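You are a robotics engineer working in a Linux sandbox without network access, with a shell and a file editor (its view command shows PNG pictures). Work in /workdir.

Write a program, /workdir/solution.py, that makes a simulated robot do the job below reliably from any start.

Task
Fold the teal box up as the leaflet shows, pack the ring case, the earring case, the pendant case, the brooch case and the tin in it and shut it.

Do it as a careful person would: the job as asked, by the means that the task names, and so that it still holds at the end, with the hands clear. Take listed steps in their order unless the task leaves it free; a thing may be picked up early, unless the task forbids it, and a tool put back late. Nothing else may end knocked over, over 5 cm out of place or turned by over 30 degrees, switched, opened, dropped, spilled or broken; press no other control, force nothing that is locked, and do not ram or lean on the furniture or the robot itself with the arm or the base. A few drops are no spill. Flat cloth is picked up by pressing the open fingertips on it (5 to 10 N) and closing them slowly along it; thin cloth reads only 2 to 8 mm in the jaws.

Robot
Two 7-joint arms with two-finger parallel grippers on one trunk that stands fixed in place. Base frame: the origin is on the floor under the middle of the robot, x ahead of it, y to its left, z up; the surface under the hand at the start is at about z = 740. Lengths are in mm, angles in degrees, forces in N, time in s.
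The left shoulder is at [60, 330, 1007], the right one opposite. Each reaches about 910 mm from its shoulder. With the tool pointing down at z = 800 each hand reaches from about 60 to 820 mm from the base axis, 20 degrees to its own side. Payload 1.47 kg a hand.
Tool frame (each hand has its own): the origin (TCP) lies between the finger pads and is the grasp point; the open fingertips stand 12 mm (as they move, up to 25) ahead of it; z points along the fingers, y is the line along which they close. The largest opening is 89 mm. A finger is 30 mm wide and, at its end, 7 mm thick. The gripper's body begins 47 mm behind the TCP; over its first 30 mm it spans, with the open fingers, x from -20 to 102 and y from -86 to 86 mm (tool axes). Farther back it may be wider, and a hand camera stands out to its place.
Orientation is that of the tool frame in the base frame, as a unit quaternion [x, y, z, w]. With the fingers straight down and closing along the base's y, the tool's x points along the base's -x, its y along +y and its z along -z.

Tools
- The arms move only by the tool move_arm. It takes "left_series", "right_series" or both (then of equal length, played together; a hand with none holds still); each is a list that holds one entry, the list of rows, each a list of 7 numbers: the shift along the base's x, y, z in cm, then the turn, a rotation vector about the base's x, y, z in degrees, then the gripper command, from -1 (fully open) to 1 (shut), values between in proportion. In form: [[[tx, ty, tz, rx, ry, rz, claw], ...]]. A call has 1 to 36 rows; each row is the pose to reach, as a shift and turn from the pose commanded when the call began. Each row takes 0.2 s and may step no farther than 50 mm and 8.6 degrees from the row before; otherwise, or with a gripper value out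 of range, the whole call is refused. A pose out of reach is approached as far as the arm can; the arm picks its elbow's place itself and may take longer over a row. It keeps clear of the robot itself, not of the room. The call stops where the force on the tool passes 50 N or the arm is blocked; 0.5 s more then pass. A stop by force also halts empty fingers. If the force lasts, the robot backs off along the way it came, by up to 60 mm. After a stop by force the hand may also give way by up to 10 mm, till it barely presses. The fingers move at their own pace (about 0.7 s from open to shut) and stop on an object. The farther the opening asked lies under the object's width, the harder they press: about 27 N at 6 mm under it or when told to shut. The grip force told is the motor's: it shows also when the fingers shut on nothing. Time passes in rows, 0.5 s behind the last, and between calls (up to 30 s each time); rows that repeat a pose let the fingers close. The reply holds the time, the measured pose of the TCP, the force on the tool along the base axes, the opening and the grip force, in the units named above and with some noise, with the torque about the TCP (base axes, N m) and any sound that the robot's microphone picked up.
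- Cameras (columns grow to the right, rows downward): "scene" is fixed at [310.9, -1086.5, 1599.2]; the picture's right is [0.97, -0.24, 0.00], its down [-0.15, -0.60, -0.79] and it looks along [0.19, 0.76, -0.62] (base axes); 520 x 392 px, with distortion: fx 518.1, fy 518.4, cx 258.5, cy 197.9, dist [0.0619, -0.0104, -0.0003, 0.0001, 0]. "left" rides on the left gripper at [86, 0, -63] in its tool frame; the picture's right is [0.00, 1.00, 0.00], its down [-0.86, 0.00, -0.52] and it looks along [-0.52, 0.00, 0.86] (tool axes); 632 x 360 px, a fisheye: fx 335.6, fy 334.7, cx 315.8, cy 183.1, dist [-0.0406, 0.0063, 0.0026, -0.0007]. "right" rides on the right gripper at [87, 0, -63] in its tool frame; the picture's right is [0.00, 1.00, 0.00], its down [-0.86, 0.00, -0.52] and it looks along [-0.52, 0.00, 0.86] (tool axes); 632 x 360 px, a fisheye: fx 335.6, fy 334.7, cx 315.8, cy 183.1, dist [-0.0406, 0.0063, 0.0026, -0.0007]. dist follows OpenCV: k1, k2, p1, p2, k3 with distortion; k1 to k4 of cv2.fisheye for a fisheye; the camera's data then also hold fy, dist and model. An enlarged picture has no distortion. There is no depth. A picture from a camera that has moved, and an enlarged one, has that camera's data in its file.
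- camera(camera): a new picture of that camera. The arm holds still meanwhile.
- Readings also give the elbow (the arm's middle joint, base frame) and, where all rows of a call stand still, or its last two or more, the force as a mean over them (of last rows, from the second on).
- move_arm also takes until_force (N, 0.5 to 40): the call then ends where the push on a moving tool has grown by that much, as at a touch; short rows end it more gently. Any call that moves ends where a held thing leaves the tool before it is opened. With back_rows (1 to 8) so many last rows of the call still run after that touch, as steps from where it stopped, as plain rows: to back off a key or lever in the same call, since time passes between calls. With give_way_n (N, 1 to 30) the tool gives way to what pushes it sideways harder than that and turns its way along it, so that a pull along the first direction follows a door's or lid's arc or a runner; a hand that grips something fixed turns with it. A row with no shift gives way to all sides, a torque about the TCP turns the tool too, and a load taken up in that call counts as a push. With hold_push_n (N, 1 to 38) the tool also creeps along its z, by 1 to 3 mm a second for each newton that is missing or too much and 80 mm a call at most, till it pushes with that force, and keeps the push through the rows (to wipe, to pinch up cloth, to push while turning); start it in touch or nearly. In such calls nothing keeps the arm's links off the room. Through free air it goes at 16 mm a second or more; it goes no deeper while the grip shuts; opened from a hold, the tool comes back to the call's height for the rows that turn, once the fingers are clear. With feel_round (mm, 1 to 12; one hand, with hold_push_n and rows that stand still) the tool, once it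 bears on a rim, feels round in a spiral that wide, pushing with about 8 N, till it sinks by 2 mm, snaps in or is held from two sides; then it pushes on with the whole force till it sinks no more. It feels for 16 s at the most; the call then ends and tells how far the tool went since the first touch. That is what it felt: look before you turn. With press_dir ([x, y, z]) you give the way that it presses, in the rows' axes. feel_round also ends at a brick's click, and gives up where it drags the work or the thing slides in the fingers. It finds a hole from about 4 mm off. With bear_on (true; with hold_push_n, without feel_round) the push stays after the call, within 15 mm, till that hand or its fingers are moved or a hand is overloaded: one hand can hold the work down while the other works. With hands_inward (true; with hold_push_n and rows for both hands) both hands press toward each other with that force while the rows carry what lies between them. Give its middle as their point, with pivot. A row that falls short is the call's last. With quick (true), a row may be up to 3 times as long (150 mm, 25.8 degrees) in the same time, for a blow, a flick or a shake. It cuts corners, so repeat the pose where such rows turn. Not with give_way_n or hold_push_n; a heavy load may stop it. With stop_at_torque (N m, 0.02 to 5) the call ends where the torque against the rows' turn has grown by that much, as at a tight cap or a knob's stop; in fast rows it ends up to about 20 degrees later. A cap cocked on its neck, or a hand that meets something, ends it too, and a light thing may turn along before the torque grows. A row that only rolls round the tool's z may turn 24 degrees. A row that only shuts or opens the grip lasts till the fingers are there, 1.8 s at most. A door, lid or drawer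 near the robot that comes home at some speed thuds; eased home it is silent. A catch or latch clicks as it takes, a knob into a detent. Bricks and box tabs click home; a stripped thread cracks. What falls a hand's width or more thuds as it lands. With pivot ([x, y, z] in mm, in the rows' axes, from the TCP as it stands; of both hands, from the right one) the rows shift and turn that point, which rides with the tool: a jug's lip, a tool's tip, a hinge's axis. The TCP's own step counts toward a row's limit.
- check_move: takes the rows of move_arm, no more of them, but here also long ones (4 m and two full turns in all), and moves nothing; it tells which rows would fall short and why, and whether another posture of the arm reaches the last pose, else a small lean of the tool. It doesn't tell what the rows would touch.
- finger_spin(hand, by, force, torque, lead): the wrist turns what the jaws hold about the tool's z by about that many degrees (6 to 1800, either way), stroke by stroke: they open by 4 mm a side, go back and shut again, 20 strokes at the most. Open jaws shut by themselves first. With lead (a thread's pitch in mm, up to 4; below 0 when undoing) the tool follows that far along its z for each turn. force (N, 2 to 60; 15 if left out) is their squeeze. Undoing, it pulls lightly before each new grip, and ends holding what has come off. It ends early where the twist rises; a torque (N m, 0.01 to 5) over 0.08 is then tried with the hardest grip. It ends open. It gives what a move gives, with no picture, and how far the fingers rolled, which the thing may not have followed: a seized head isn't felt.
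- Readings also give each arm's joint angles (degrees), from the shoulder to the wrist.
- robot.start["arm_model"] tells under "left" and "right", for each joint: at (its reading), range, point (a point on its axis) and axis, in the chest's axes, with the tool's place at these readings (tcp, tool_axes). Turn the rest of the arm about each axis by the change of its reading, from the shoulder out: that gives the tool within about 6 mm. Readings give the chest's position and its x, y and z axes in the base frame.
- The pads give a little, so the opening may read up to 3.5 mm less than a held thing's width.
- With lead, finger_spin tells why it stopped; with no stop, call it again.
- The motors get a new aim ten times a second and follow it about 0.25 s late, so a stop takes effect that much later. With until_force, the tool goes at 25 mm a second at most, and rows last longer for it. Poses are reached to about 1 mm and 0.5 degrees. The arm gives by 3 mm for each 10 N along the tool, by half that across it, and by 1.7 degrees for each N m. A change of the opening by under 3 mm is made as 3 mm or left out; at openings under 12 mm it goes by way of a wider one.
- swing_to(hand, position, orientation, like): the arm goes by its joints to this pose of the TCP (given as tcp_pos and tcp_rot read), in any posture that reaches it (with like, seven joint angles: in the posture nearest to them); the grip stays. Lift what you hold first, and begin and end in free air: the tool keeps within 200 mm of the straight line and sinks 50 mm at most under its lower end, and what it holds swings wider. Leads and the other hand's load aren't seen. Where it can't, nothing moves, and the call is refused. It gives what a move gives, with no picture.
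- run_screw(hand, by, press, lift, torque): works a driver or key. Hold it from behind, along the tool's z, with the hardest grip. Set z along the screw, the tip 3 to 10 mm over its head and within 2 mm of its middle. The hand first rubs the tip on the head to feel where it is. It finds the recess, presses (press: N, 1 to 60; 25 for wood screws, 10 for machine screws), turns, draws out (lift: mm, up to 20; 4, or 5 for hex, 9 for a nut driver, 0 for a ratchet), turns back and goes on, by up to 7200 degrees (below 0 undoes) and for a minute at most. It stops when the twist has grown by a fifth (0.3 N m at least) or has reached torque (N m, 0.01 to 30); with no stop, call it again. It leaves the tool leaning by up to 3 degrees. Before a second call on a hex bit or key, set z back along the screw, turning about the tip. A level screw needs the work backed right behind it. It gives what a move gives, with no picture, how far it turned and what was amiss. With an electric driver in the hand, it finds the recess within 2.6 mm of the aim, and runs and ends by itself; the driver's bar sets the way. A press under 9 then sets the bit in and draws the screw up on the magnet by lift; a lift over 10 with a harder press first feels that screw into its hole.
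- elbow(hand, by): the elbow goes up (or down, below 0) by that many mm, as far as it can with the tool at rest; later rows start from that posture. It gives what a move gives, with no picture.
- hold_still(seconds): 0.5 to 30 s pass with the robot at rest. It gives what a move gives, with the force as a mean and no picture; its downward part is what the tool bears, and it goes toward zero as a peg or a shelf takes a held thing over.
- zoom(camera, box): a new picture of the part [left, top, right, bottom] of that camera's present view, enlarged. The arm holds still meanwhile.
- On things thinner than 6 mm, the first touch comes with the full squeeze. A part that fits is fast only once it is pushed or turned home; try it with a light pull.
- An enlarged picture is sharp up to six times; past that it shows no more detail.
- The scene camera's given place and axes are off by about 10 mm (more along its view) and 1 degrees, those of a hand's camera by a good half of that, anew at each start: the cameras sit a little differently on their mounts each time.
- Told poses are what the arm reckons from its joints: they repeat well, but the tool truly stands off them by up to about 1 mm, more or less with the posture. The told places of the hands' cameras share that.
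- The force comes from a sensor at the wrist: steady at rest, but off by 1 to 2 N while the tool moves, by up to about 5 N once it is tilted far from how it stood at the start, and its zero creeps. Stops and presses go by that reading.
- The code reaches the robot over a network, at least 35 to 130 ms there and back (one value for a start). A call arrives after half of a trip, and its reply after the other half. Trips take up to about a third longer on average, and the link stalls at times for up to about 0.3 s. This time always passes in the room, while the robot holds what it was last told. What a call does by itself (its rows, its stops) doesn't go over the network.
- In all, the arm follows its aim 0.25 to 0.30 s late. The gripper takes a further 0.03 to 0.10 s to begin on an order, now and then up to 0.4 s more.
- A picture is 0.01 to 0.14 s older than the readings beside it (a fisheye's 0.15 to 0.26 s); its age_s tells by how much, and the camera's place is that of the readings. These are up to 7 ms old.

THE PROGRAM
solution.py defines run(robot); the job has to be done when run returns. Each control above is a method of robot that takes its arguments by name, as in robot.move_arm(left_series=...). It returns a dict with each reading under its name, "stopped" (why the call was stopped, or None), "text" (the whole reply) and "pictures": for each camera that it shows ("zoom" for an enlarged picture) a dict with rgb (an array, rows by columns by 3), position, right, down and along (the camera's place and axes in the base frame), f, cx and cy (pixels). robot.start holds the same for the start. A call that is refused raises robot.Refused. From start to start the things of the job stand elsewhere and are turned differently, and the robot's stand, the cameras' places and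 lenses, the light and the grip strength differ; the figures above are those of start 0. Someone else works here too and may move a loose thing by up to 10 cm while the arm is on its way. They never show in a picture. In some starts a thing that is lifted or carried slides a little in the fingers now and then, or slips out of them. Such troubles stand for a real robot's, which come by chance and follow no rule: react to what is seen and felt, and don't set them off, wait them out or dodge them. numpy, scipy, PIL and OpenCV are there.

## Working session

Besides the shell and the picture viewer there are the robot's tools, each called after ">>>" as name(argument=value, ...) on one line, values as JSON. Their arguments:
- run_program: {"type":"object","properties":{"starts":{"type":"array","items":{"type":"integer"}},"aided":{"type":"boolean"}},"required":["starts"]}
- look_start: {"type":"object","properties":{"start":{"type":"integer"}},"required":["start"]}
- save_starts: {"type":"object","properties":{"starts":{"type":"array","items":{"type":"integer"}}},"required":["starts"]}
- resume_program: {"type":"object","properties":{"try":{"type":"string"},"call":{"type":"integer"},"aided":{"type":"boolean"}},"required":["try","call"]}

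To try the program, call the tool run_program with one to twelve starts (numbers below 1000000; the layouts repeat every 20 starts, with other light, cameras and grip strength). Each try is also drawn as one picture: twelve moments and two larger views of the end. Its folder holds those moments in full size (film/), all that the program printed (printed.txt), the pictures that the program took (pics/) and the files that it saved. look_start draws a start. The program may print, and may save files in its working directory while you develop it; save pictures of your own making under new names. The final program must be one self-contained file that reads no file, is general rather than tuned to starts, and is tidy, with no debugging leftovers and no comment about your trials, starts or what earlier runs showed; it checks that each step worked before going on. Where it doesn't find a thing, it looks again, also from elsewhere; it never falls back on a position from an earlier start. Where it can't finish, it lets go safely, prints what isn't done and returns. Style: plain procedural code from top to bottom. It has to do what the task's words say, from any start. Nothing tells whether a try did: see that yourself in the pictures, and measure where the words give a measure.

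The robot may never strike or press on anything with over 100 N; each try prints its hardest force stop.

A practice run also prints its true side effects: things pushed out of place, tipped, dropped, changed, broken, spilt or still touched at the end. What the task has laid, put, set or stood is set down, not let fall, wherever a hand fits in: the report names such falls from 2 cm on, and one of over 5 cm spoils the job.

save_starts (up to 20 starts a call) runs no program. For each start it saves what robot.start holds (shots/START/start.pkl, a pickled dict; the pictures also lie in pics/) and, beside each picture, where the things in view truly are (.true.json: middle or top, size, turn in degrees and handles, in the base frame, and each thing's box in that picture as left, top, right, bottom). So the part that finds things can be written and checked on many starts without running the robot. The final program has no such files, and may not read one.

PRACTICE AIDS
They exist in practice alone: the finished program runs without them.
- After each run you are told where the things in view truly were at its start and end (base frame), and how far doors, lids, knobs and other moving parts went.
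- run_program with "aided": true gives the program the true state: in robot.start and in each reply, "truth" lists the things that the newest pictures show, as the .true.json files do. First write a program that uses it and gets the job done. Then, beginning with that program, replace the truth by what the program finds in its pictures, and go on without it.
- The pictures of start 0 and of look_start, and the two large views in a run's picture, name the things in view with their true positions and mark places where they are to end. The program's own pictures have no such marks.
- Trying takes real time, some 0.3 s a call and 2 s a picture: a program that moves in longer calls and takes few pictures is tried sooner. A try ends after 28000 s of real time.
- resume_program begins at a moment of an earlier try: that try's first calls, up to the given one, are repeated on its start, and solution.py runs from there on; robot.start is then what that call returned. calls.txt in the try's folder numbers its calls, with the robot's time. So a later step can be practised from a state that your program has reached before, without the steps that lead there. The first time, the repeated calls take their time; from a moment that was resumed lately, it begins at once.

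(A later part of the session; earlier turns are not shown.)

>>> run_program(starts=[63,46,47])

```text
start 63: the program ran to its end; ended at 1265 s after 789 calls; force stops 0; side effects: none; picture: runs/077_start63/film.png
truly, at the start (base frame, mm): teal box middle [400.0, 26.0, 741.0], turned 165.0 degrees; ring case middle [444.0, 294.0, 756.0], turned -102.0 degrees; teal box inside top [400.0, 24.0, 743.0], turned 165.0 degrees; earring case middle [288.0, 250.0, 753.0], turned -154.0 degrees; pendant case middle [439.0, 450.0, 753.0], turned 26.0 degrees; brooch case middle [353.0, -396.0, 754.0], turned -38.0 degrees; tin middle [625.0, -221.0, 752.0], turned -44.0 degrees; teal box left back ear middle [499.0, -111.0, 741.0], turned to 0.0 degrees (shut 90.0, open 0.0); teal box back wall middle [372.0, -81.0, 741.0], turned to -0.0 degrees (shut 90.0, open 0.0); teal box left side middle [527.0, -8.0, 741.0], turned to 0.0 degrees (shut 90.0, open 0.0); teal box left lid wing middle [459.0, -217.0, 741.0], turned to 0.0 degrees (shut 90.0, open 0.0); teal box lid middle [345.0, -183.0, 741.0], turned to 0.0 degrees (shut 90.0, open 0.0); teal box inner wall middle [445.0, 195.0, 741.0], turned to -0.0 degrees (shut 90.0, open 0.0); teal box wall top middle [437.0, 164.0, 741.0], turned to -0.0 degrees (shut 90.0, open 0.0); teal box left front ear middle [554.0, 97.0, 741.0], turned to -0.0 degrees (shut 90.0, open 0.0); teal box front wall middle [429.0, 133.0, 741.0], turned to -0.0 degrees (shut 90.0, open 0.0)
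truly, at the end (base frame, mm): teal box wall top middle [417.0, 107.0, 800.0], turned to 88.8 degrees (shut 90.0, open 0.0); teal box front wall middle [417.0, 110.0, 771.0], turned to 89.5 degrees (shut 90.0, open 0.0); teal box back wall middle [421.0, -55.0, 771.0], turned to 87.9 degrees (shut 90.0, open 0.0); teal box inner wall middle [417.0, 103.0, 771.0], turned to 90.5 degrees (shut 90.0, open 0.0); teal box lid flap middle [417.0, 98.0, 773.0], turned to 86.9 degrees (shut 90.0, open 0.0); teal box lid middle [419.0, 21.0, 798.0], turned to 93.0 degrees (shut 90.0, open 0.0); teal box left lid wing middle [515.0, 26.0, 776.0], turned to 91.6 degrees (shut 90.0, open 0.0); teal box right lid wing middle [322.0, 22.0, 776.0], turned to 91.0 degrees (shut 90.0, open 0.0); teal box left side middle [520.0, 30.0, 771.0], turned to 89.4 degrees (shut 90.0, open 0.0); teal box right side middle [317.0, 26.0, 771.0], turned to 89.4 degrees (shut 90.0, open 0.0); leaflet middle [754.0, 63.0, 873.0], turned -86.0 degrees; filigree ring middle [350.0, -475.0, 745.0], turned -3.0 degrees; plain band middle [407.0, -490.0, 745.0], turned -162.0 degrees; filigree ring middle [523.0, -480.0, 745.0], turned -95.0 degrees; filigree ring middle [465.0, -500.0, 745.0], turned -70.0 degrees
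truly, parts that move: teal box left back ear turns from 90 (shut) to 0 (open) degrees: 0 at the start, -18.6 to 172 on the way, 89.6 at the end; teal box back wall turns from 90 (shut) to 0 (open) degrees: -0 at the start, -0.1 to 90.6 on the way, 87.9 at the end; teal box left side turns from 90 (shut) to 0 (open) degrees: 0 at the start, 0 to 143.4 on the way, 89.4 at the end; teal box left lid wing turns from 90 (shut) to 0 (open) degrees: 0 at the start, 0 to 165 on the way, 91.6 at the end; teal box lid turns from 90 (shut) to 0 (open) degrees: 0 at the start, -1 to 93 on the way, 93 at the end; teal box inner wall turns from 90 (shut) to 0 (open) degrees: -0 at the start, -0 to 122.2 on the way, 90.5 at the end; teal box wall top turns from 90 (shut) to 0 (open) degrees: -0 at the start, -0 to 89.7 on the way, 88.8 at the end; teal box left front ear turns from 90 (shut) to 0 (open) degrees: -0 at the start, -18.7 to 149.2 on the way, 89.6 at the end
The box is folded, packed and shut.

start 46: the program ran to its end; ended at 1534 s after 966 calls; force stops 0; side effects: none; picture: runs/077_start46/film.png
truly, at the start (base frame, mm): teal box middle [469.0, 32.0, 741.0], turned -170.0 degrees; ring case middle [411.0, 324.0, 756.0], turned 31.0 degrees; teal box inside top [469.0, 30.0, 743.0], turned -170.0 degrees; earring case middle [678.0, 279.0, 753.0], turned -80.0 degrees; pendant case middle [483.0, 422.0, 753.0], turned 101.0 degrees; brooch case middle [647.0, -339.0, 754.0], turned -13.0 degrees; tin middle [653.0, -247.0, 752.0], turned -63.0 degrees; teal box inner wall middle [438.0, 204.0, 741.0], turned to -0.0 degrees (shut 90.0, open 0.0); teal box lid middle [506.0, -181.0, 741.0], turned to 0.0 degrees (shut 90.0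, open 0.0); teal box right lid wing middle [389.0, -205.0, 741.0], turned to 0.0 degrees (shut 90.0, open 0.0); teal box back wall middle [488.0, -77.0, 741.0], turned to -0.0 degrees (shut 90.0, open 0.0); teal box right back ear middle [359.0, -96.0, 741.0], turned to 0.0 degrees (shut 90.0, open 0.0); teal box wall top middle [444.0, 173.0, 741.0], turned to -0.0 degrees (shut 90.0, open 0.0); teal box front wall middle [450.0, 141.0, 741.0], turned to -0.0 degrees (shut 90.0, open 0.0); teal box lid flap middle [523.0, -280.0, 741.0], turned to 0.0 degrees (shut 90.0, open 0.0); teal box left front ear middle [579.0, 161.0, 741.0], turned to -0.0 degrees (shut 90.0, open 0.0)
truly, at the end (base frame, mm): teal box middle [476.0, 58.0, 741.0], turned -170.0 degrees; ring case middle [412.0, 75.0, 759.0], turned 10.0 degrees; teal box inside top [476.0, 57.0, 743.0], turned -170.0 degrees; earring case middle [472.0, 87.0, 756.0], turned 9.0 degrees; pendant case middle [521.0, 26.0, 756.0], turned 11.0 degrees; brooch case middle [436.0, 9.0, 757.0], turned 100.0 degrees; tin middle [653.0, -247.0, 752.0], turned -63.0 degrees; teal box wall top middle [462.0, 136.0, 800.0], turned to 87.7 degrees (shut 90.0, open 0.0); teal box lid flap middle [528.0, -241.0, 764.0], turned to 63.5 degrees (shut 90.0, open 0.0); teal box front wall middle [461.0, 139.0, 771.0], turned to 89.5 degrees (shut 90.0, open 0.0); teal box right lid wing middle [419.0, -175.0, 764.0], turned to 91.7 degrees (shut 90.0, open 0.0); teal box inner wall middle [463.0, 132.0, 771.0], turned to 91.6 degrees (shut 90.0, open 0.0); teal box lid middle [513.0, -155.0, 742.0], turned to -0.8 degrees (shut 90.0, open 0.0); teal box left lid wing middle [608.0, -141.0, 764.0], turned to 92.3 degrees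 (shut 90.0, open 0.0); teal box left side middle [576.0, 76.0, 771.0], turned to 89.1 degrees (shut 90.0, open 0.0); teal box right back ear middle [417.0, -27.0, 771.0], turned to 98.5 degrees (shut 90.0, open 0.0)
truly, parts that move: teal box inner wall turns from 90 (shut) to 0 (open) degrees: -0 at the start, -0 to 122.1 on the way, 91.6 at the end; teal box lid turns from 90 (shut) to 0 (open) degrees: 0 at the start, -0.8 to 10 on the way, -0.8 at the end; teal box right lid wing turns from 90 (shut) to 0 (open) degrees: 0 at the start, 0 to 163.6 on the way, 91.7 at the end; teal box back wall turns from 90 (shut) to 0 (open) degrees: -0 at the start, -0.1 to 90.6 on the way, 0.7 at the end; teal box right back ear turns from 90 (shut) to 0 (open) degrees: 0 at the start, -13.4 to 172 on the way, 98.5 at the end; teal box wall top turns from 90 (shut) to 0 (open) degrees: -0 at the start, -0.1 to 88.5 on the way, 87.7 at the end; teal box front wall turns from 90 (shut) to 0 (open) degrees: -0 at the start, -0 to 92 on the way, 89.5 at the end; teal box lid flap turns from 90 (shut) to 0 (open) degrees: 0 at the start, -9.1 to 116.4 on the way, 63.5 at the end
Stopped: the tin could not be put into the box. Not done: packing, shutting.

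start 47: the program ran to its end; ended at 838 s after 506 calls; force stops 0; side effects: none; picture: runs/077_start47/film.png
truly, at the start (base frame, mm): teal box middle [437.0, 48.0, 741.0], turned -167.0 degrees; ring case middle [444.0, 479.0, 756.0], turned -6.0 degrees; teal box inside top [437.0, 46.0, 743.0], turned -167.0 degrees; earring case middle [617.0, 229.0, 753.0], turned -26.0 degrees; pendant case middle [685.0, 365.0, 753.0], turned 107.0 degrees; brooch case middle [419.0, -348.0, 754.0], turned 108.0 degrees; tin middle [552.0, -414.0, 752.0], turned 148.0 degrees; teal box lid middle [486.0, -163.0, 741.0], turned to 0.0 degrees (shut 90.0, open 0.0); teal box back wall middle [462.0, -60.0, 741.0], turned to -0.0 degrees (shut 90.0, open 0.0); teal box right lid wing middle [370.0, -193.0, 741.0], turned to 0.0 degrees (shut 90.0, open 0.0); teal box right back ear middle [334.0, -86.0, 741.0], turned to 0.0 degrees (shut 90.0, open 0.0); teal box lid flap middle [509.0, -261.0, 741.0], turned to 0.0 degrees (shut 90.0, open 0.0); teal box left lid wing middle [603.0, -139.0, 741.0], turned to 0.0 degrees (shut 90.0, open 0.0); teal box inner wall middle [397.0, 218.0, 741.0], turned to -0.0 degrees (shut 90.0, open 0.0); teal box left back ear middle [588.0, -27.0, 741.0], turned to 0.0 degrees (shut 90.0, open 0.0); teal box wall top middle [404.0, 187.0, 741.0], turned to -0.0 degrees (shut 90.0, open 0.0)
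truly, at the end (base frame, mm): teal box middle [462.0, 44.0, 741.0], turned -163.0 degrees; ring case middle [444.0, 479.0, 756.0], turned -6.0 degrees; teal box inside top [462.0, 42.0, 743.0], turned -163.0 degrees; earring case middle [619.0, 236.0, 753.0], turned -18.0 degrees; pendant case middle [685.0, 365.0, 753.0], turned 107.0 degrees; brooch case middle [419.0, -348.0, 754.0], turned 108.0 degrees; teal box right lid wing middle [411.0, -201.0, 742.0], turned to 0.1 degrees (shut 90.0, open 0.0); teal box lid middle [524.0, -163.0, 742.0], turned to -0.4 degrees (shut 90.0, open 0.0); teal box lid flap middle [553.0, -258.0, 751.0], turned to 22.6 degrees (shut 90.0, open 0.0); teal box left lid wing middle [640.0, -132.0, 742.0], turned to 0.1 degrees (shut 90.0, open 0.0); teal box back wall middle [494.0, -62.0, 742.0], turned to 0.3 degrees (shut 90.0, open 0.0); leaflet middle [784.0, -26.0, 873.0], turned -91.0 degrees; teal box right back ear middle [413.0, -48.0, 771.0], turned to 98.5 degrees (shut 90.0, open 0.0); teal box left back ear middle [553.0, -6.0, 771.0], turned to 97.9 degrees (shut 90.0, open 0.0); teal box right side middle [364.0, 14.0, 771.0], turned to 89.1 degrees (shut 90.0, open 0.0); teal box left side middle [559.0, 73.0, 771.0], turned to 89.1 degrees (shut 90.0, open 0.0)
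truly, parts that move: teal box lid turns from 90 (shut) to 0 (open) degrees: 0 at the start, -0.4 to 9.6 on the way, -0.4 at the end; teal box back wall turns from 90 (shut) to 0 (open) degrees: -0 at the start, -0 to 90.6 on the way, 0.3 at the end; teal box right lid wing turns from 90 (shut) to 0 (open) degrees: 0 at the start, 0 to 0.1 on the way, 0.1 at the end; teal box right back ear turns from 90 (shut) to 0 (open) degrees: 0 at the start, -18.1 to 172 on the way, 98.5 at the end; teal box lid flap turns from 90 (shut) to 0 (open) degrees: 0 at the start, -8.7 to 44.3 on the way, 22.6 at the end; teal box left lid wing turns from 90 (shut) to 0 (open) degrees: 0 at the start, 0 to 0.1 on the way, 0.1 at the end; teal box inner wall turns from 90 (shut) to 0 (open) degrees: -0 at the start, -0 to 122 on the way, 92 at the end; teal box left back ear turns from 90 (shut) to 0 (open) degrees: 0 at the start, -11.4 to 172 on the way, 97.9 at the end
far front ear: the fingers met something on their way down
far front ear: the fingers met something on their way down
far wing: the fingers met something on their way down
left hand: a pose was out of reach
Stopped: a pose was out of reach. Not done: the wings and the flap, packing, shutting.
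```

```bash
cd /workdir; dev/S 077_start46 'MARK pack tin' 'MARK end' 170 | head -60; echo; dev/S 077_start47 'MARK fold_sides' 'MARK fold_front_wall' 170;  dev/S 077_start47 'MARK fold_back_wall' 'MARK end' 170
```

```text
MARK pack tin call 714 t 1172.7 [-9, -15, 8, 142, 3, 53, 74] [17, 12, 26, 114, -6, 55, -53]
 grasp tin right cost 2.3 fingers [ -0. 0. -100.] camera 99.4 47
 item tin 0.5 [ 650.8 -249.8 9.8] ((47, 47, 24), 'tin')
 item tin 4.6 [ 652. -251.4 9.4] ((47, 47, 24), 'tin')
 grasp tin right cost 2.7 fingers [ 0. -0. -100.] camera -80.6 47
 item tin 0.6 [ 652.6 -246.8 9.8] ((47, 47, 24), 'tin')
 grasp tin right cost 2.9 fingers [ 0. -0. -100.] camera -50.2 47
 grasp tin right cost 2.9 fingers [ 0. -0. -100.] camera -50.2 47
 item tin 0.5 [ 648.8 -248. 9.8] ((47, 47, 24), 'tin')
 item tin 4.6 [ 652. -251.2 9.8] ((47, 47, 24), 'tin')
 grasp tin right cost 2.7 fingers [ 0. -0. -100.] camera -80.2 47
 item tin 0.6 [ 653.2 -246.6 9.8] ((47, 47, 24), 'tin')
 grasp tin right cost 2.9 fingers [ 0. -0. -100.] camera -50.2 47
 grasp tin right cost 2.9 fingers [ 0. -0. -100.] camera -50.2 47
 item tin 0.5 [ 648.6 -248. 9.8] ((47, 47, 24), 'tin')
 item tin 4.6 [ 652. -251.2 9.8] ((47, 47, 24), 'tin')
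 grasp tin right cost 2.7 fingers [ 0. -0. -100.] camera -80.2 47
 item tin 0.6 [ 652.6 -246. 9.8] ((47, 47, 24), 'tin')
 grasp tin right cost 2.9 fingers [ 0. -0. -100.] camera -50.2 47
 grasp tin right cost 2.9 fingers [ 0. -0. -100.] camera -50.2 47
 item tin 0.5 [ 652.4 -246.2 9.8] ((47, 47, 24), 'tin')
 item tin 4.7 [ 651.8 -251.2 9.8] ((47, 47, 24), 'tin')
 grasp tin right cost 2.7 fingers [ 0. -0. -100.] camera -80.2 47
 item tin 0.6 [ 652.6 -246.8 9.8] ((47, 47, 24), 'tin')
 grasp tin right cost 2.9 fingers [ 0. -0. -100.] camera -50.2 47
 grasp tin right cost 2.9 fingers [ 0. -0. -100.] camera -50.2 47
 item tin 0.5 [ 648.8 -248.6 9.8] ((47, 47, 24), 'tin')
 item tin 4.6 [ 651.4 -251.2 9.8] ((47, 47, 24), 'tin')
 grasp tin right cost 2.7 fingers [ 0. -0. -100.] camera -80.2 47
 item tin 0.6 [ 652.6 -247.2 9.8] ((47, 47, 24), 'tin')
 grasp tin right cost 2.9 fingers [ 0. -0. -100.] camera -50.2 47
 grasp tin right cost 2.9 fingers [ 0. -0. -100.] camera -50.2 47
 item tin 0.5 [ 648.8 -248. 9.8] ((47, 47, 24), 'tin')
 item tin 4.6 [ 652. -251.2 9.8] ((47, 47, 24), 'tin')
 grasp tin right cost 2.7 fingers [ 0. -0. -100.] camera -80.2 47
 item tin 0.6 [ 652.6 -247.2 9.8] ((47, 47, 24), 'tin')
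 grasp tin right cost 2.9 fingers [ 0. -0. -100.] camera -50.2 47
 grasp tin right cost 2.9 fingers [ 0. -0. -100.] camera -50.2 47
 item tin 0.5 [ 648.2 -248. 9.8] ((47, 47, 24), 'tin')
 item tin 4.6 [ 652. -251.2 9.8] ((47, 47, 24), 'tin')
 grasp tin right cost 2.7 fingers [ 0. -0. -100.] camera -80.2 47
 item tin 0.6 [ 652.6 -247.4 9.8] ((47, 47, 24), 'tin')
 grasp tin right cost 2.9 fingers [ 0. -0. -100.] camera -50.2 47
 grasp tin right cost 2.9 fingers [ 0. -0. -100.] camera -50.2 47
 item tin 0.5 [ 652. -246.2 9.8] ((47, 47, 24), 'tin')
 item tin 4.7 [ 651.8 -250.8 9.8] ((47, 47, 24), 'tin')
MARK give_up call 964 t 1530.0 [8, -10, 1, 109, 0, 81, 99] [7, -10, 2, 109, 0, 81, 99]
PRINT Stopped: the tin could not be put into the box. Not done: packing, shutting.
MARK end call 966 t 1534.4 [8, -10, 1, 108, 0, 82, 99] [7, -10, 2, 108, 0, 82, 99]

MARK fold_sides call 29 t 40.6 [12, -16, 9, 142, 3, 53, 100] [31, 4, -2, 122, 0, 54, 85]
MARK slide_box call 29 t 40.6 [12, -16, 9, 142, 3, 53, 100] [31, 4, -2, 122, 0, 54, 85]
MARK fold_side far call 66 t 95.3 [12, -11, 10, 138, 2, 53, 101] [29, 6, -1, 118, 0, 56, 82]
 carry 38 10.2 3.3 [146.9 40.3 36.7]
 carry 60 4.6 3.3 [140.9 34.5 36.5]
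 over 147 141.2 [1.3 0.7 4.7]
 over 150 142.8 [1.5 1. 5.7]
 over 153 144.6 [2. 1.2 6.5]
 over 156 146.2 [2.2 1.4 7.6]
MARK fold_side near call 122 t 180.7 [13, -12, 8, 138, 2, 53, 101] [17, 23, 18, 128, 20, 25, 92]
 carry 38 10.2 3.8 [-149.3 -37.9 35.9]
 carry 60 6.8 3.2 [-142. -35.2 37.8]
 over 147 142.1 [-2.9 0.8 4.9]
 over 150 144.0 [-3.4 0.3 5.6]
 over 153 146.2 [-4.2 0. 6.6]
MARK fold_side near call 177 t 264.7 [5, 15, 23, 142, 27, 12, 106] [30, 7, -3, 118, 0, 55, 81]
 over 147 142.1 [-3.7 -1.8 5.3]
 over 150 143.9 [-4.1 -1. 5.5]
 over 153 146.6 [-5.7 -2.6 8.3]
MARK fold_ears call 191 t 292.8 [5, 15, 23, 142, 27, 12, 106] [29, 7, -2, 117, 0, 55, 80]
MARK fold_ear far back call 191 t 292.8 [5, 15, 23, 142, 27, 12, 106] [29, 7, -2, 117, 0, 55, 80]
 ear [-0.4 -0.5 -0.1]
MARK fold_ear near back call 202 t 316.1 [5, 15, 23, 142, 28, 12, 106] [32, 8, -4, 117, 1, 56, 79]
 ear [ 0.1 -0.4 0. ]
MARK fold_ear far front call 213 t 339.2 [6, 15, 23, 142, 27, 12, 106] [33, 8, -6, 117, 1, 56, 79]
 call 234 t 372.0 stopped in row 23 (left hand): the force on the tool changed []
PRINT far front ear: the fingers met something on their way down
MARK fold_ear far front call 245 t 387.6 [18, -13, 4, 140, 1, 53, 105] [31, 8, -4, 116, 1, 56, 79]
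 call 262 t 412.9 stopped in row 23 (left hand): the force on the tool changed []
PRINT far front ear: the fingers met something on their way down
MARK fold_ear far front call 273 t 428.4 [18, -13, 4, 140, 1, 53, 105] [32, 8, -4, 116, 1, 56, 80]
 ear [ 1.5 0.1 -4.7]
MARK fold_ear near front call 299 t 472.9 [10, -13, 11, 140, 3, 53, 103] [21, 26, 15, 121, 18, 28, 92]
 ear [0.6 0.2 0.1]
MARK fold_front_wall call 311 t 501.1 [15, -14, 6, 140, 2, 53, 104] [21, 26, 16, 121, 18, 28, 92]
MARK fold_back_wall call 412 t 676.6 [14, -14, 7, 141, 2, 53, 104] [33, 9, -5, 115, 1, 56, 79]
MARK slide_box call 412 t 676.6 [14, -14, 7, 141, 2, 53, 104] [33, 9, -5, 115, 1, 56, 79]
MARK raise_back call 412 t 676.6 [14, -14, 7, 141, 2, 53, 104] [33, 9, -5, 115, 1, 56, 79]
MARK pinch_flap right call 429 t 703.5 [50, 42, -5, 97, 26, 27, 40] [6, 9, -3, 115, 1, 56, 54]
 carry 38 12.7 3.5 [ 30.2 -335.5 32. ]
pinched [ 29.9 -309.9 18.2] 3.1 [1.6 2. 0.4]
MARK pull_up right call 467 t 767.0 [32, 17, 6, 137, 11, 18, 45] [-24, 43, 19, 98, 31, 65, -43]
 pull 6 213.2 3.0 -0.3 3.1
 pull 14 214.2 4.3 -0.0 3.1
 pull 24 214.5 5.5 0.2 3.1
 pull 36 214.3 5.8 -0.1 3.1
 pull 50 213.9 5.5 -0.3 3.1
 pull 64 213.7 7.2 -0.5 3.1
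 pull 76 212.6 8.6 -0.6 3.1
 pull 84 210.8 5.1 -0.4 3.1
 pull 90 210.8 4.1 -0.2 3.1
 pull 95 211.2 5.1 -0.0 3.1
MARK fold_lid call 499 t 822.5 [72, 47, -20, 88, -2, 40, 166] [4, 10, -2, 114, 0, 56, 54]
MARK fold_wing far call 499 t 822.5 [72, 47, -20, 88, -2, 40, 166] [4, 10, -2, 114, 0, 56, 54]
 call 502 t 830.2 stopped in row 21 (right hand): the force on the tool change []
PRINT far wing: the fingers met something on their way down
 call 504 t 834.1 ['left hand out of reach, approached as far as the arm can: row 9 (row 9: the arm would meet the other arm; short by 14.0 mm and 0.0 degrees)']
MARK give_up call 504 t 834.1 [73, 42, -22, 88, -2, 46, 165] [20, 45, -3, 82, 3, 49, 89]
 call 505 t 835.6 ['left hand out of reach, approached as far as the arm can: row 4 (row 4: the arm would meet the other arm; short by 16.0 mm and 0.0 degrees)']
PRINT left hand: a pose was out of reach
PRINT Stopped: a pose was out of reach. Not done: the wings and the flap, packing, shutting.
MARK end call 506 t 838.4 [72, 42, -22, 88, -2, 46, 165] [21, 38, -4, 78, 3, 59, 90]
```

```bash
cd /workdir; wc -l src/*; cat src/a_core.py src/b_box.py
```

```text
  193 src/a_core.py
   72 src/b_box.py
  347 src/c_vision.py
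  176 src/d_hands.py
  349 src/e_fold.py
  356 src/f_pack.py
  109 src/g_run.py
 1602 total
"""Fold the teal mailer box, pack the four cases and the tin in it, and shut it.

Box frame: the origin lies on the table under the middle of the box's floor, u points
away from the robot, v toward the front wall, z up. The "front" hand is the one on the
front wall's side, the "back" hand the one on the lid's side.
Lengths are in mm, angles in degrees, forces in N.
"""
import cv2
import numpy as np
from scipy.ndimage import map_coordinates
from scipy.spatial.transform import Rotation
from scipy.stats import siegelslopes

SIDE = {"left": 1, "right": -1}
UP = np.array([0.0, 0.0, 1.0])
TABLE = 740.0
CELL = 4.0                  # size of a cell in maps of the table
CELLS = np.stack(np.meshgrid(np.arange(100, 1000, CELL), np.arange(-700, 700, CELL), TABLE, indexing="ij"), -1)[:, :, 0]
FULL_GAP = 88.9
REACH = (250.0, 685.0)      # span of wrist distances from the shoulder that work well

S = {}                      # what the program knows: aims, readings, the box's pose


class Failed(Exception):
    """A step could not be done."""


# ---------------------------------------------------------------- geometry

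def vec(*values):
    return np.array(values, float)


def unit(v):
    return np.asarray(v, float) / np.linalg.norm(v)


def cs(angle):
    return np.cos(np.radians(angle)), np.sin(np.radians(angle))


def heading(angle):
    return vec(*cs(angle), 0)


def bearing(v):
    return np.degrees(np.arctan2(v[1], v[0]))


def wrap(angle):
    return (angle + 180) % 360 - 180


def turn(rotvec):
    return Rotation.from_rotvec(rotvec, degrees=True).as_matrix()


def frame(z, x):
    """Tool axes with the fingers along z and the camera on the side of x."""
    z = unit(z)
    x = unit(np.asarray(x, float) - z * np.dot(x, z))
    return np.column_stack([x, np.cross(z, x), z])


def other(hand):
    return "right" if hand == "left" else "left"


def shoulder(hand):
    return vec(60, 330 * SIDE[hand], 1007)


def stretch(hand, point, fingers):
    """Distance from the shoulder to the wrist with the fingertips at that point."""
    return np.linalg.norm(point - 272 * fingers - shoulder(hand), axis=-1)


def finger_length(gap):
    """How far the fingertips stand ahead of the TCP at this opening."""
    return np.sqrt(55 ** 2 - (gap / 2 - 8.6) ** 2) - 30


# ---------------------------------------------------------------- moving

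def command(name, **arguments):
    try:
        reply = getattr(S["robot"], name)(**arguments)
    except S["robot"].Refused as refusal:
        raise Failed(f"the robot refused: {refusal}") from None
    if "left_tcp_pos" in reply:
        S["reply"] = reply
        S["heard"] += "".join(line for line in reply["text"].splitlines() if "heard" in line)
    return reply


def measured(hand):
    reply = S["reply"]
    return vec(*reply[hand + "_tcp_pos"]), Rotation.from_quat(reply[hand + "_tcp_rot"]).as_matrix()


def opening(hand):
    return S["reply"][hand + "_finger_gap"]


def raw_force(hand):
    reply = S["reply"]
    return vec(*reply.get(hand + "_mean force", reply[hand + "_contact_force"]))


def rows_along(paths, step):
    """Cut paths of (position, axes, gap) waypoints into rows, equally many for each hand."""
    rows = {hand: [] for hand in paths}
    last = {hand: S["aim"][hand] for hand in paths}
    for waypoints in zip(*paths.values()):
        count, legs = 1, {}
        for hand, waypoint in zip(paths, waypoints):
            p0, R0, gap0 = last[hand]
            p, R, gap = last[hand] = tuple(a if b is None else b for a, b in zip(last[hand], waypoint))
            spin = Rotation.from_matrix(R @ R0.T).as_rotvec(degrees=True)
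            legs[hand] = p0, R0, gap0, p - p0, spin, gap - gap0
            count = max(count, np.linalg.norm(p - p0) / step, np.linalg.norm(spin) / 7, abs(gap - gap0) / 20)
        count = int(np.ceil(count - 1e-6))
        for hand, (p0, R0, gap0, shift, spin, widen) in legs.items():
            for k in np.arange(1, count + 1) / count:
                rows[hand].append((p0 + k * shift, turn(k * spin) @ R0, gap0 + k * widen))
    return {hand: series + series[-1:] * 2 for hand, series in rows.items()}


def ran_through(reply, moved):
    """Whether a move came to its end. If not, the aims are where the hands now stand."""
    short, aims = "out of reach" in reply["text"], dict(S["aim"])
    for hand in SIDE if reply["stopped"] else moved if short else ():
        S["aim"][hand] = (*measured(hand), S["aim"][hand][2])
    if short:
        raise Failed("a pose was out of reach")
    if not reply["stopped"]:
        return True
    if "passed its limit" in reply["stopped"] or "blocked" in reply["stopped"]:
        raise Failed("the arm ran into something")
    for hand in S["load"].keys() - moved:       # a stop takes the load off a hand that holds the box down
        move(hand, aims[hand])
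    return False


def move_hands(paths, step=15, **options):
    """Follow the paths and come to rest. Returns True if the move ran to its end."""
    rows = rows_along(paths, step)
    count = len(next(iter(rows.values())))
    for first in range(0, count, 36):
        series = {}
        for hand in paths:
            p0, R0, _ = S["aim"][hand]
            series[hand + "_series"] = [[
                [*((p - p0) / 10).tolist(), *Rotation.from_matrix(R @ R0.T).as_rotvec(degrees=True).tolist(),
                 float(np.clip(1 - 2 * gap / FULL_GAP, -1, 1))] for p, R, gap in rows[hand][first:first + 36]]]
        reply = command("move_arm", **series, **options)
        S["aim"].update({hand: rows[hand][first:first + 36][-1] for hand in paths})
        if not ran_through(reply, paths.keys()):
            return False
    return True


def move(hand, *waypoints, **options):
    return move_hands({hand: waypoints}, **options)


def shift(hand, by, **options):
    return move(hand, (S["aim"][hand][0] + by, None, None), **options)


def set_gap(hand, gap):
    move(hand, (None, None, gap), *[(None, None, None)] * 2)


def tare(hand):
    """With the hand at rest in free air: take its pose as the aim and its force as zero."""
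    if np.linalg.norm(measured(hand)[0] - S["aim"][hand][0]) > 1.5:
        S["aim"][hand] = (*measured(hand), S["aim"][hand][2])
    S["zero"][hand] = raw_force(hand)


def swing(hand, position, axes):
    """Go there by the joints, with the elbow up and the wrist's roll inside its range."""
    out = position - 200 * axes[:, 2] - shoulder(hand)
    extra = np.hypot(*out[:2]) - 450
    roll = np.clip(wrap(bearing(axes[:, 0]) - bearing(out)), -170, 170)
    like = [-SIDE[hand] * bearing(out), 0.2 * extra, 0, 115 - 0.22 * extra, 0, 65, SIDE[hand] * roll]
    reply = command("swing_to", hand=hand, position=position.tolist(),
                    orientation=Rotation.from_matrix(axes).as_quat().tolist(), like=[float(q) for q in like])
    S["aim"][hand] = (position, axes, S["aim"][hand][2])
    return ran_through(reply, {hand})

# ---------------------------------------------------------------- the box

CARD = 3.0
WALL = 58.0                 # height of the walls, between creases
LID_HINGE = -139.6          # v of the creases behind the floor, with the blank flat
FLAP_HINGE = -292.7


def both_sides(half):
    return half + [(-u, v) for u, v in half[::-1]]


# name: (the panel it hangs on, way from its crease to its free edge, outline starting on the crease)
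PANELS = {
    "floor": (None, (0, 0), both_sides([(101.5, -81.5), (101.5, 81.5)])),
    "front wall": ("floor", (0, 1), both_sides([(101.5, 81.5), (101.5, 139.8)])),
    "wall top": ("front wall", (0, 1), both_sides([(98, 139.8), (98, 146.5)])),
    "inner wall": ("wall top", (0, 1), both_sides([(98, 146.5), (95, 203.5), (73, 203.5), (71, 206), (39, 206), (37, 203.5)])),
    "back wall": ("floor", (0, -1), both_sides([(101.5, -81.5), (101.5, LID_HINGE)])),
    "lid": ("back wall", (0, -1), both_sides([(97, LID_HINGE), (97, FLAP_HINGE)])),
    "flap": ("lid", (0, -1), both_sides([(92, FLAP_HINGE), (80.5, -342.5)])),
}
ENDS = {"far": 1, "near": -1}
for end, su in ENDS.items():
    PANELS[end + " side"] = ("floor", (su, 0), [
        (su * 101.5, -78.3), (su * 159.3, -78.3), (su * 159.3, 78.3), (su * 101.5, 78.3)])
    for wall, sv in (("front", 1), ("back", -1)):
        PANELS[f"{end} {wall} ear"] = (end + " side", (0, sv), [(su * u, sv * v) for u, v in (
            (104.5, 78.3), (157.5, 78.3), (157.5, 118), (148, 138), (104.5, 138))])
    PANELS[end + " wing"] = ("lid", (su, 0), [(su * u, v) for u, v in (
        (97, -146.5), (105, -147.5), (118, -157.5), (130, -169.5), (139, -184.5), (147, -201.5), (147, -267), (97, -285))])


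def panel_frames(angles):
    """For each panel the turn and shift that take it from the flat blank to its folded place."""
    frames = {"floor": (np.eye(3), np.zeros(3))}
    for name, (parent, out, outline) in list(PANELS.items())[1:]:
        R, shift_ = frames[parent]
        hinge = vec(*outline[0], CARD / 2)
        fold = turn(angles[name] * vec(out[1], -out[0], 0))
        frames[name] = R @ fold, R @ (hinge - fold @ hinge) + shift_
    return frames


def rim(outline, spacing):
    """Points along an outline, in the middle of the card's thickness."""
    corners = np.array([(u, v, CARD / 2) for u, v in outline])
    return np.vstack([np.linspace(a, b, int(np.linalg.norm(b - a) / spacing) + 1, endpoint=False)
                      for a, b in zip(corners, np.roll(corners, -1, axis=0))])


RIMS = {name: rim(outline, 7) for name, (_, _, outline) in PANELS.items()}


def box_axes(yaw):
    return np.column_stack([heading(yaw), heading(yaw + 90 * S["mirror"]), UP])


def to_base(point, pose=None):
    x, y, yaw = S["box"] if pose is None else pose
    return np.asarray(point, float) @ box_axes(yaw).T + (x, y, TABLE)


def to_box(point):
    return (point - vec(*S["box"][:2], TABLE)) @ box_axes(S["box"][2])


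def along(direction):
    """A direction of the box frame in the base frame."""
    return box_axes(S["box"][2]) @ direction
```

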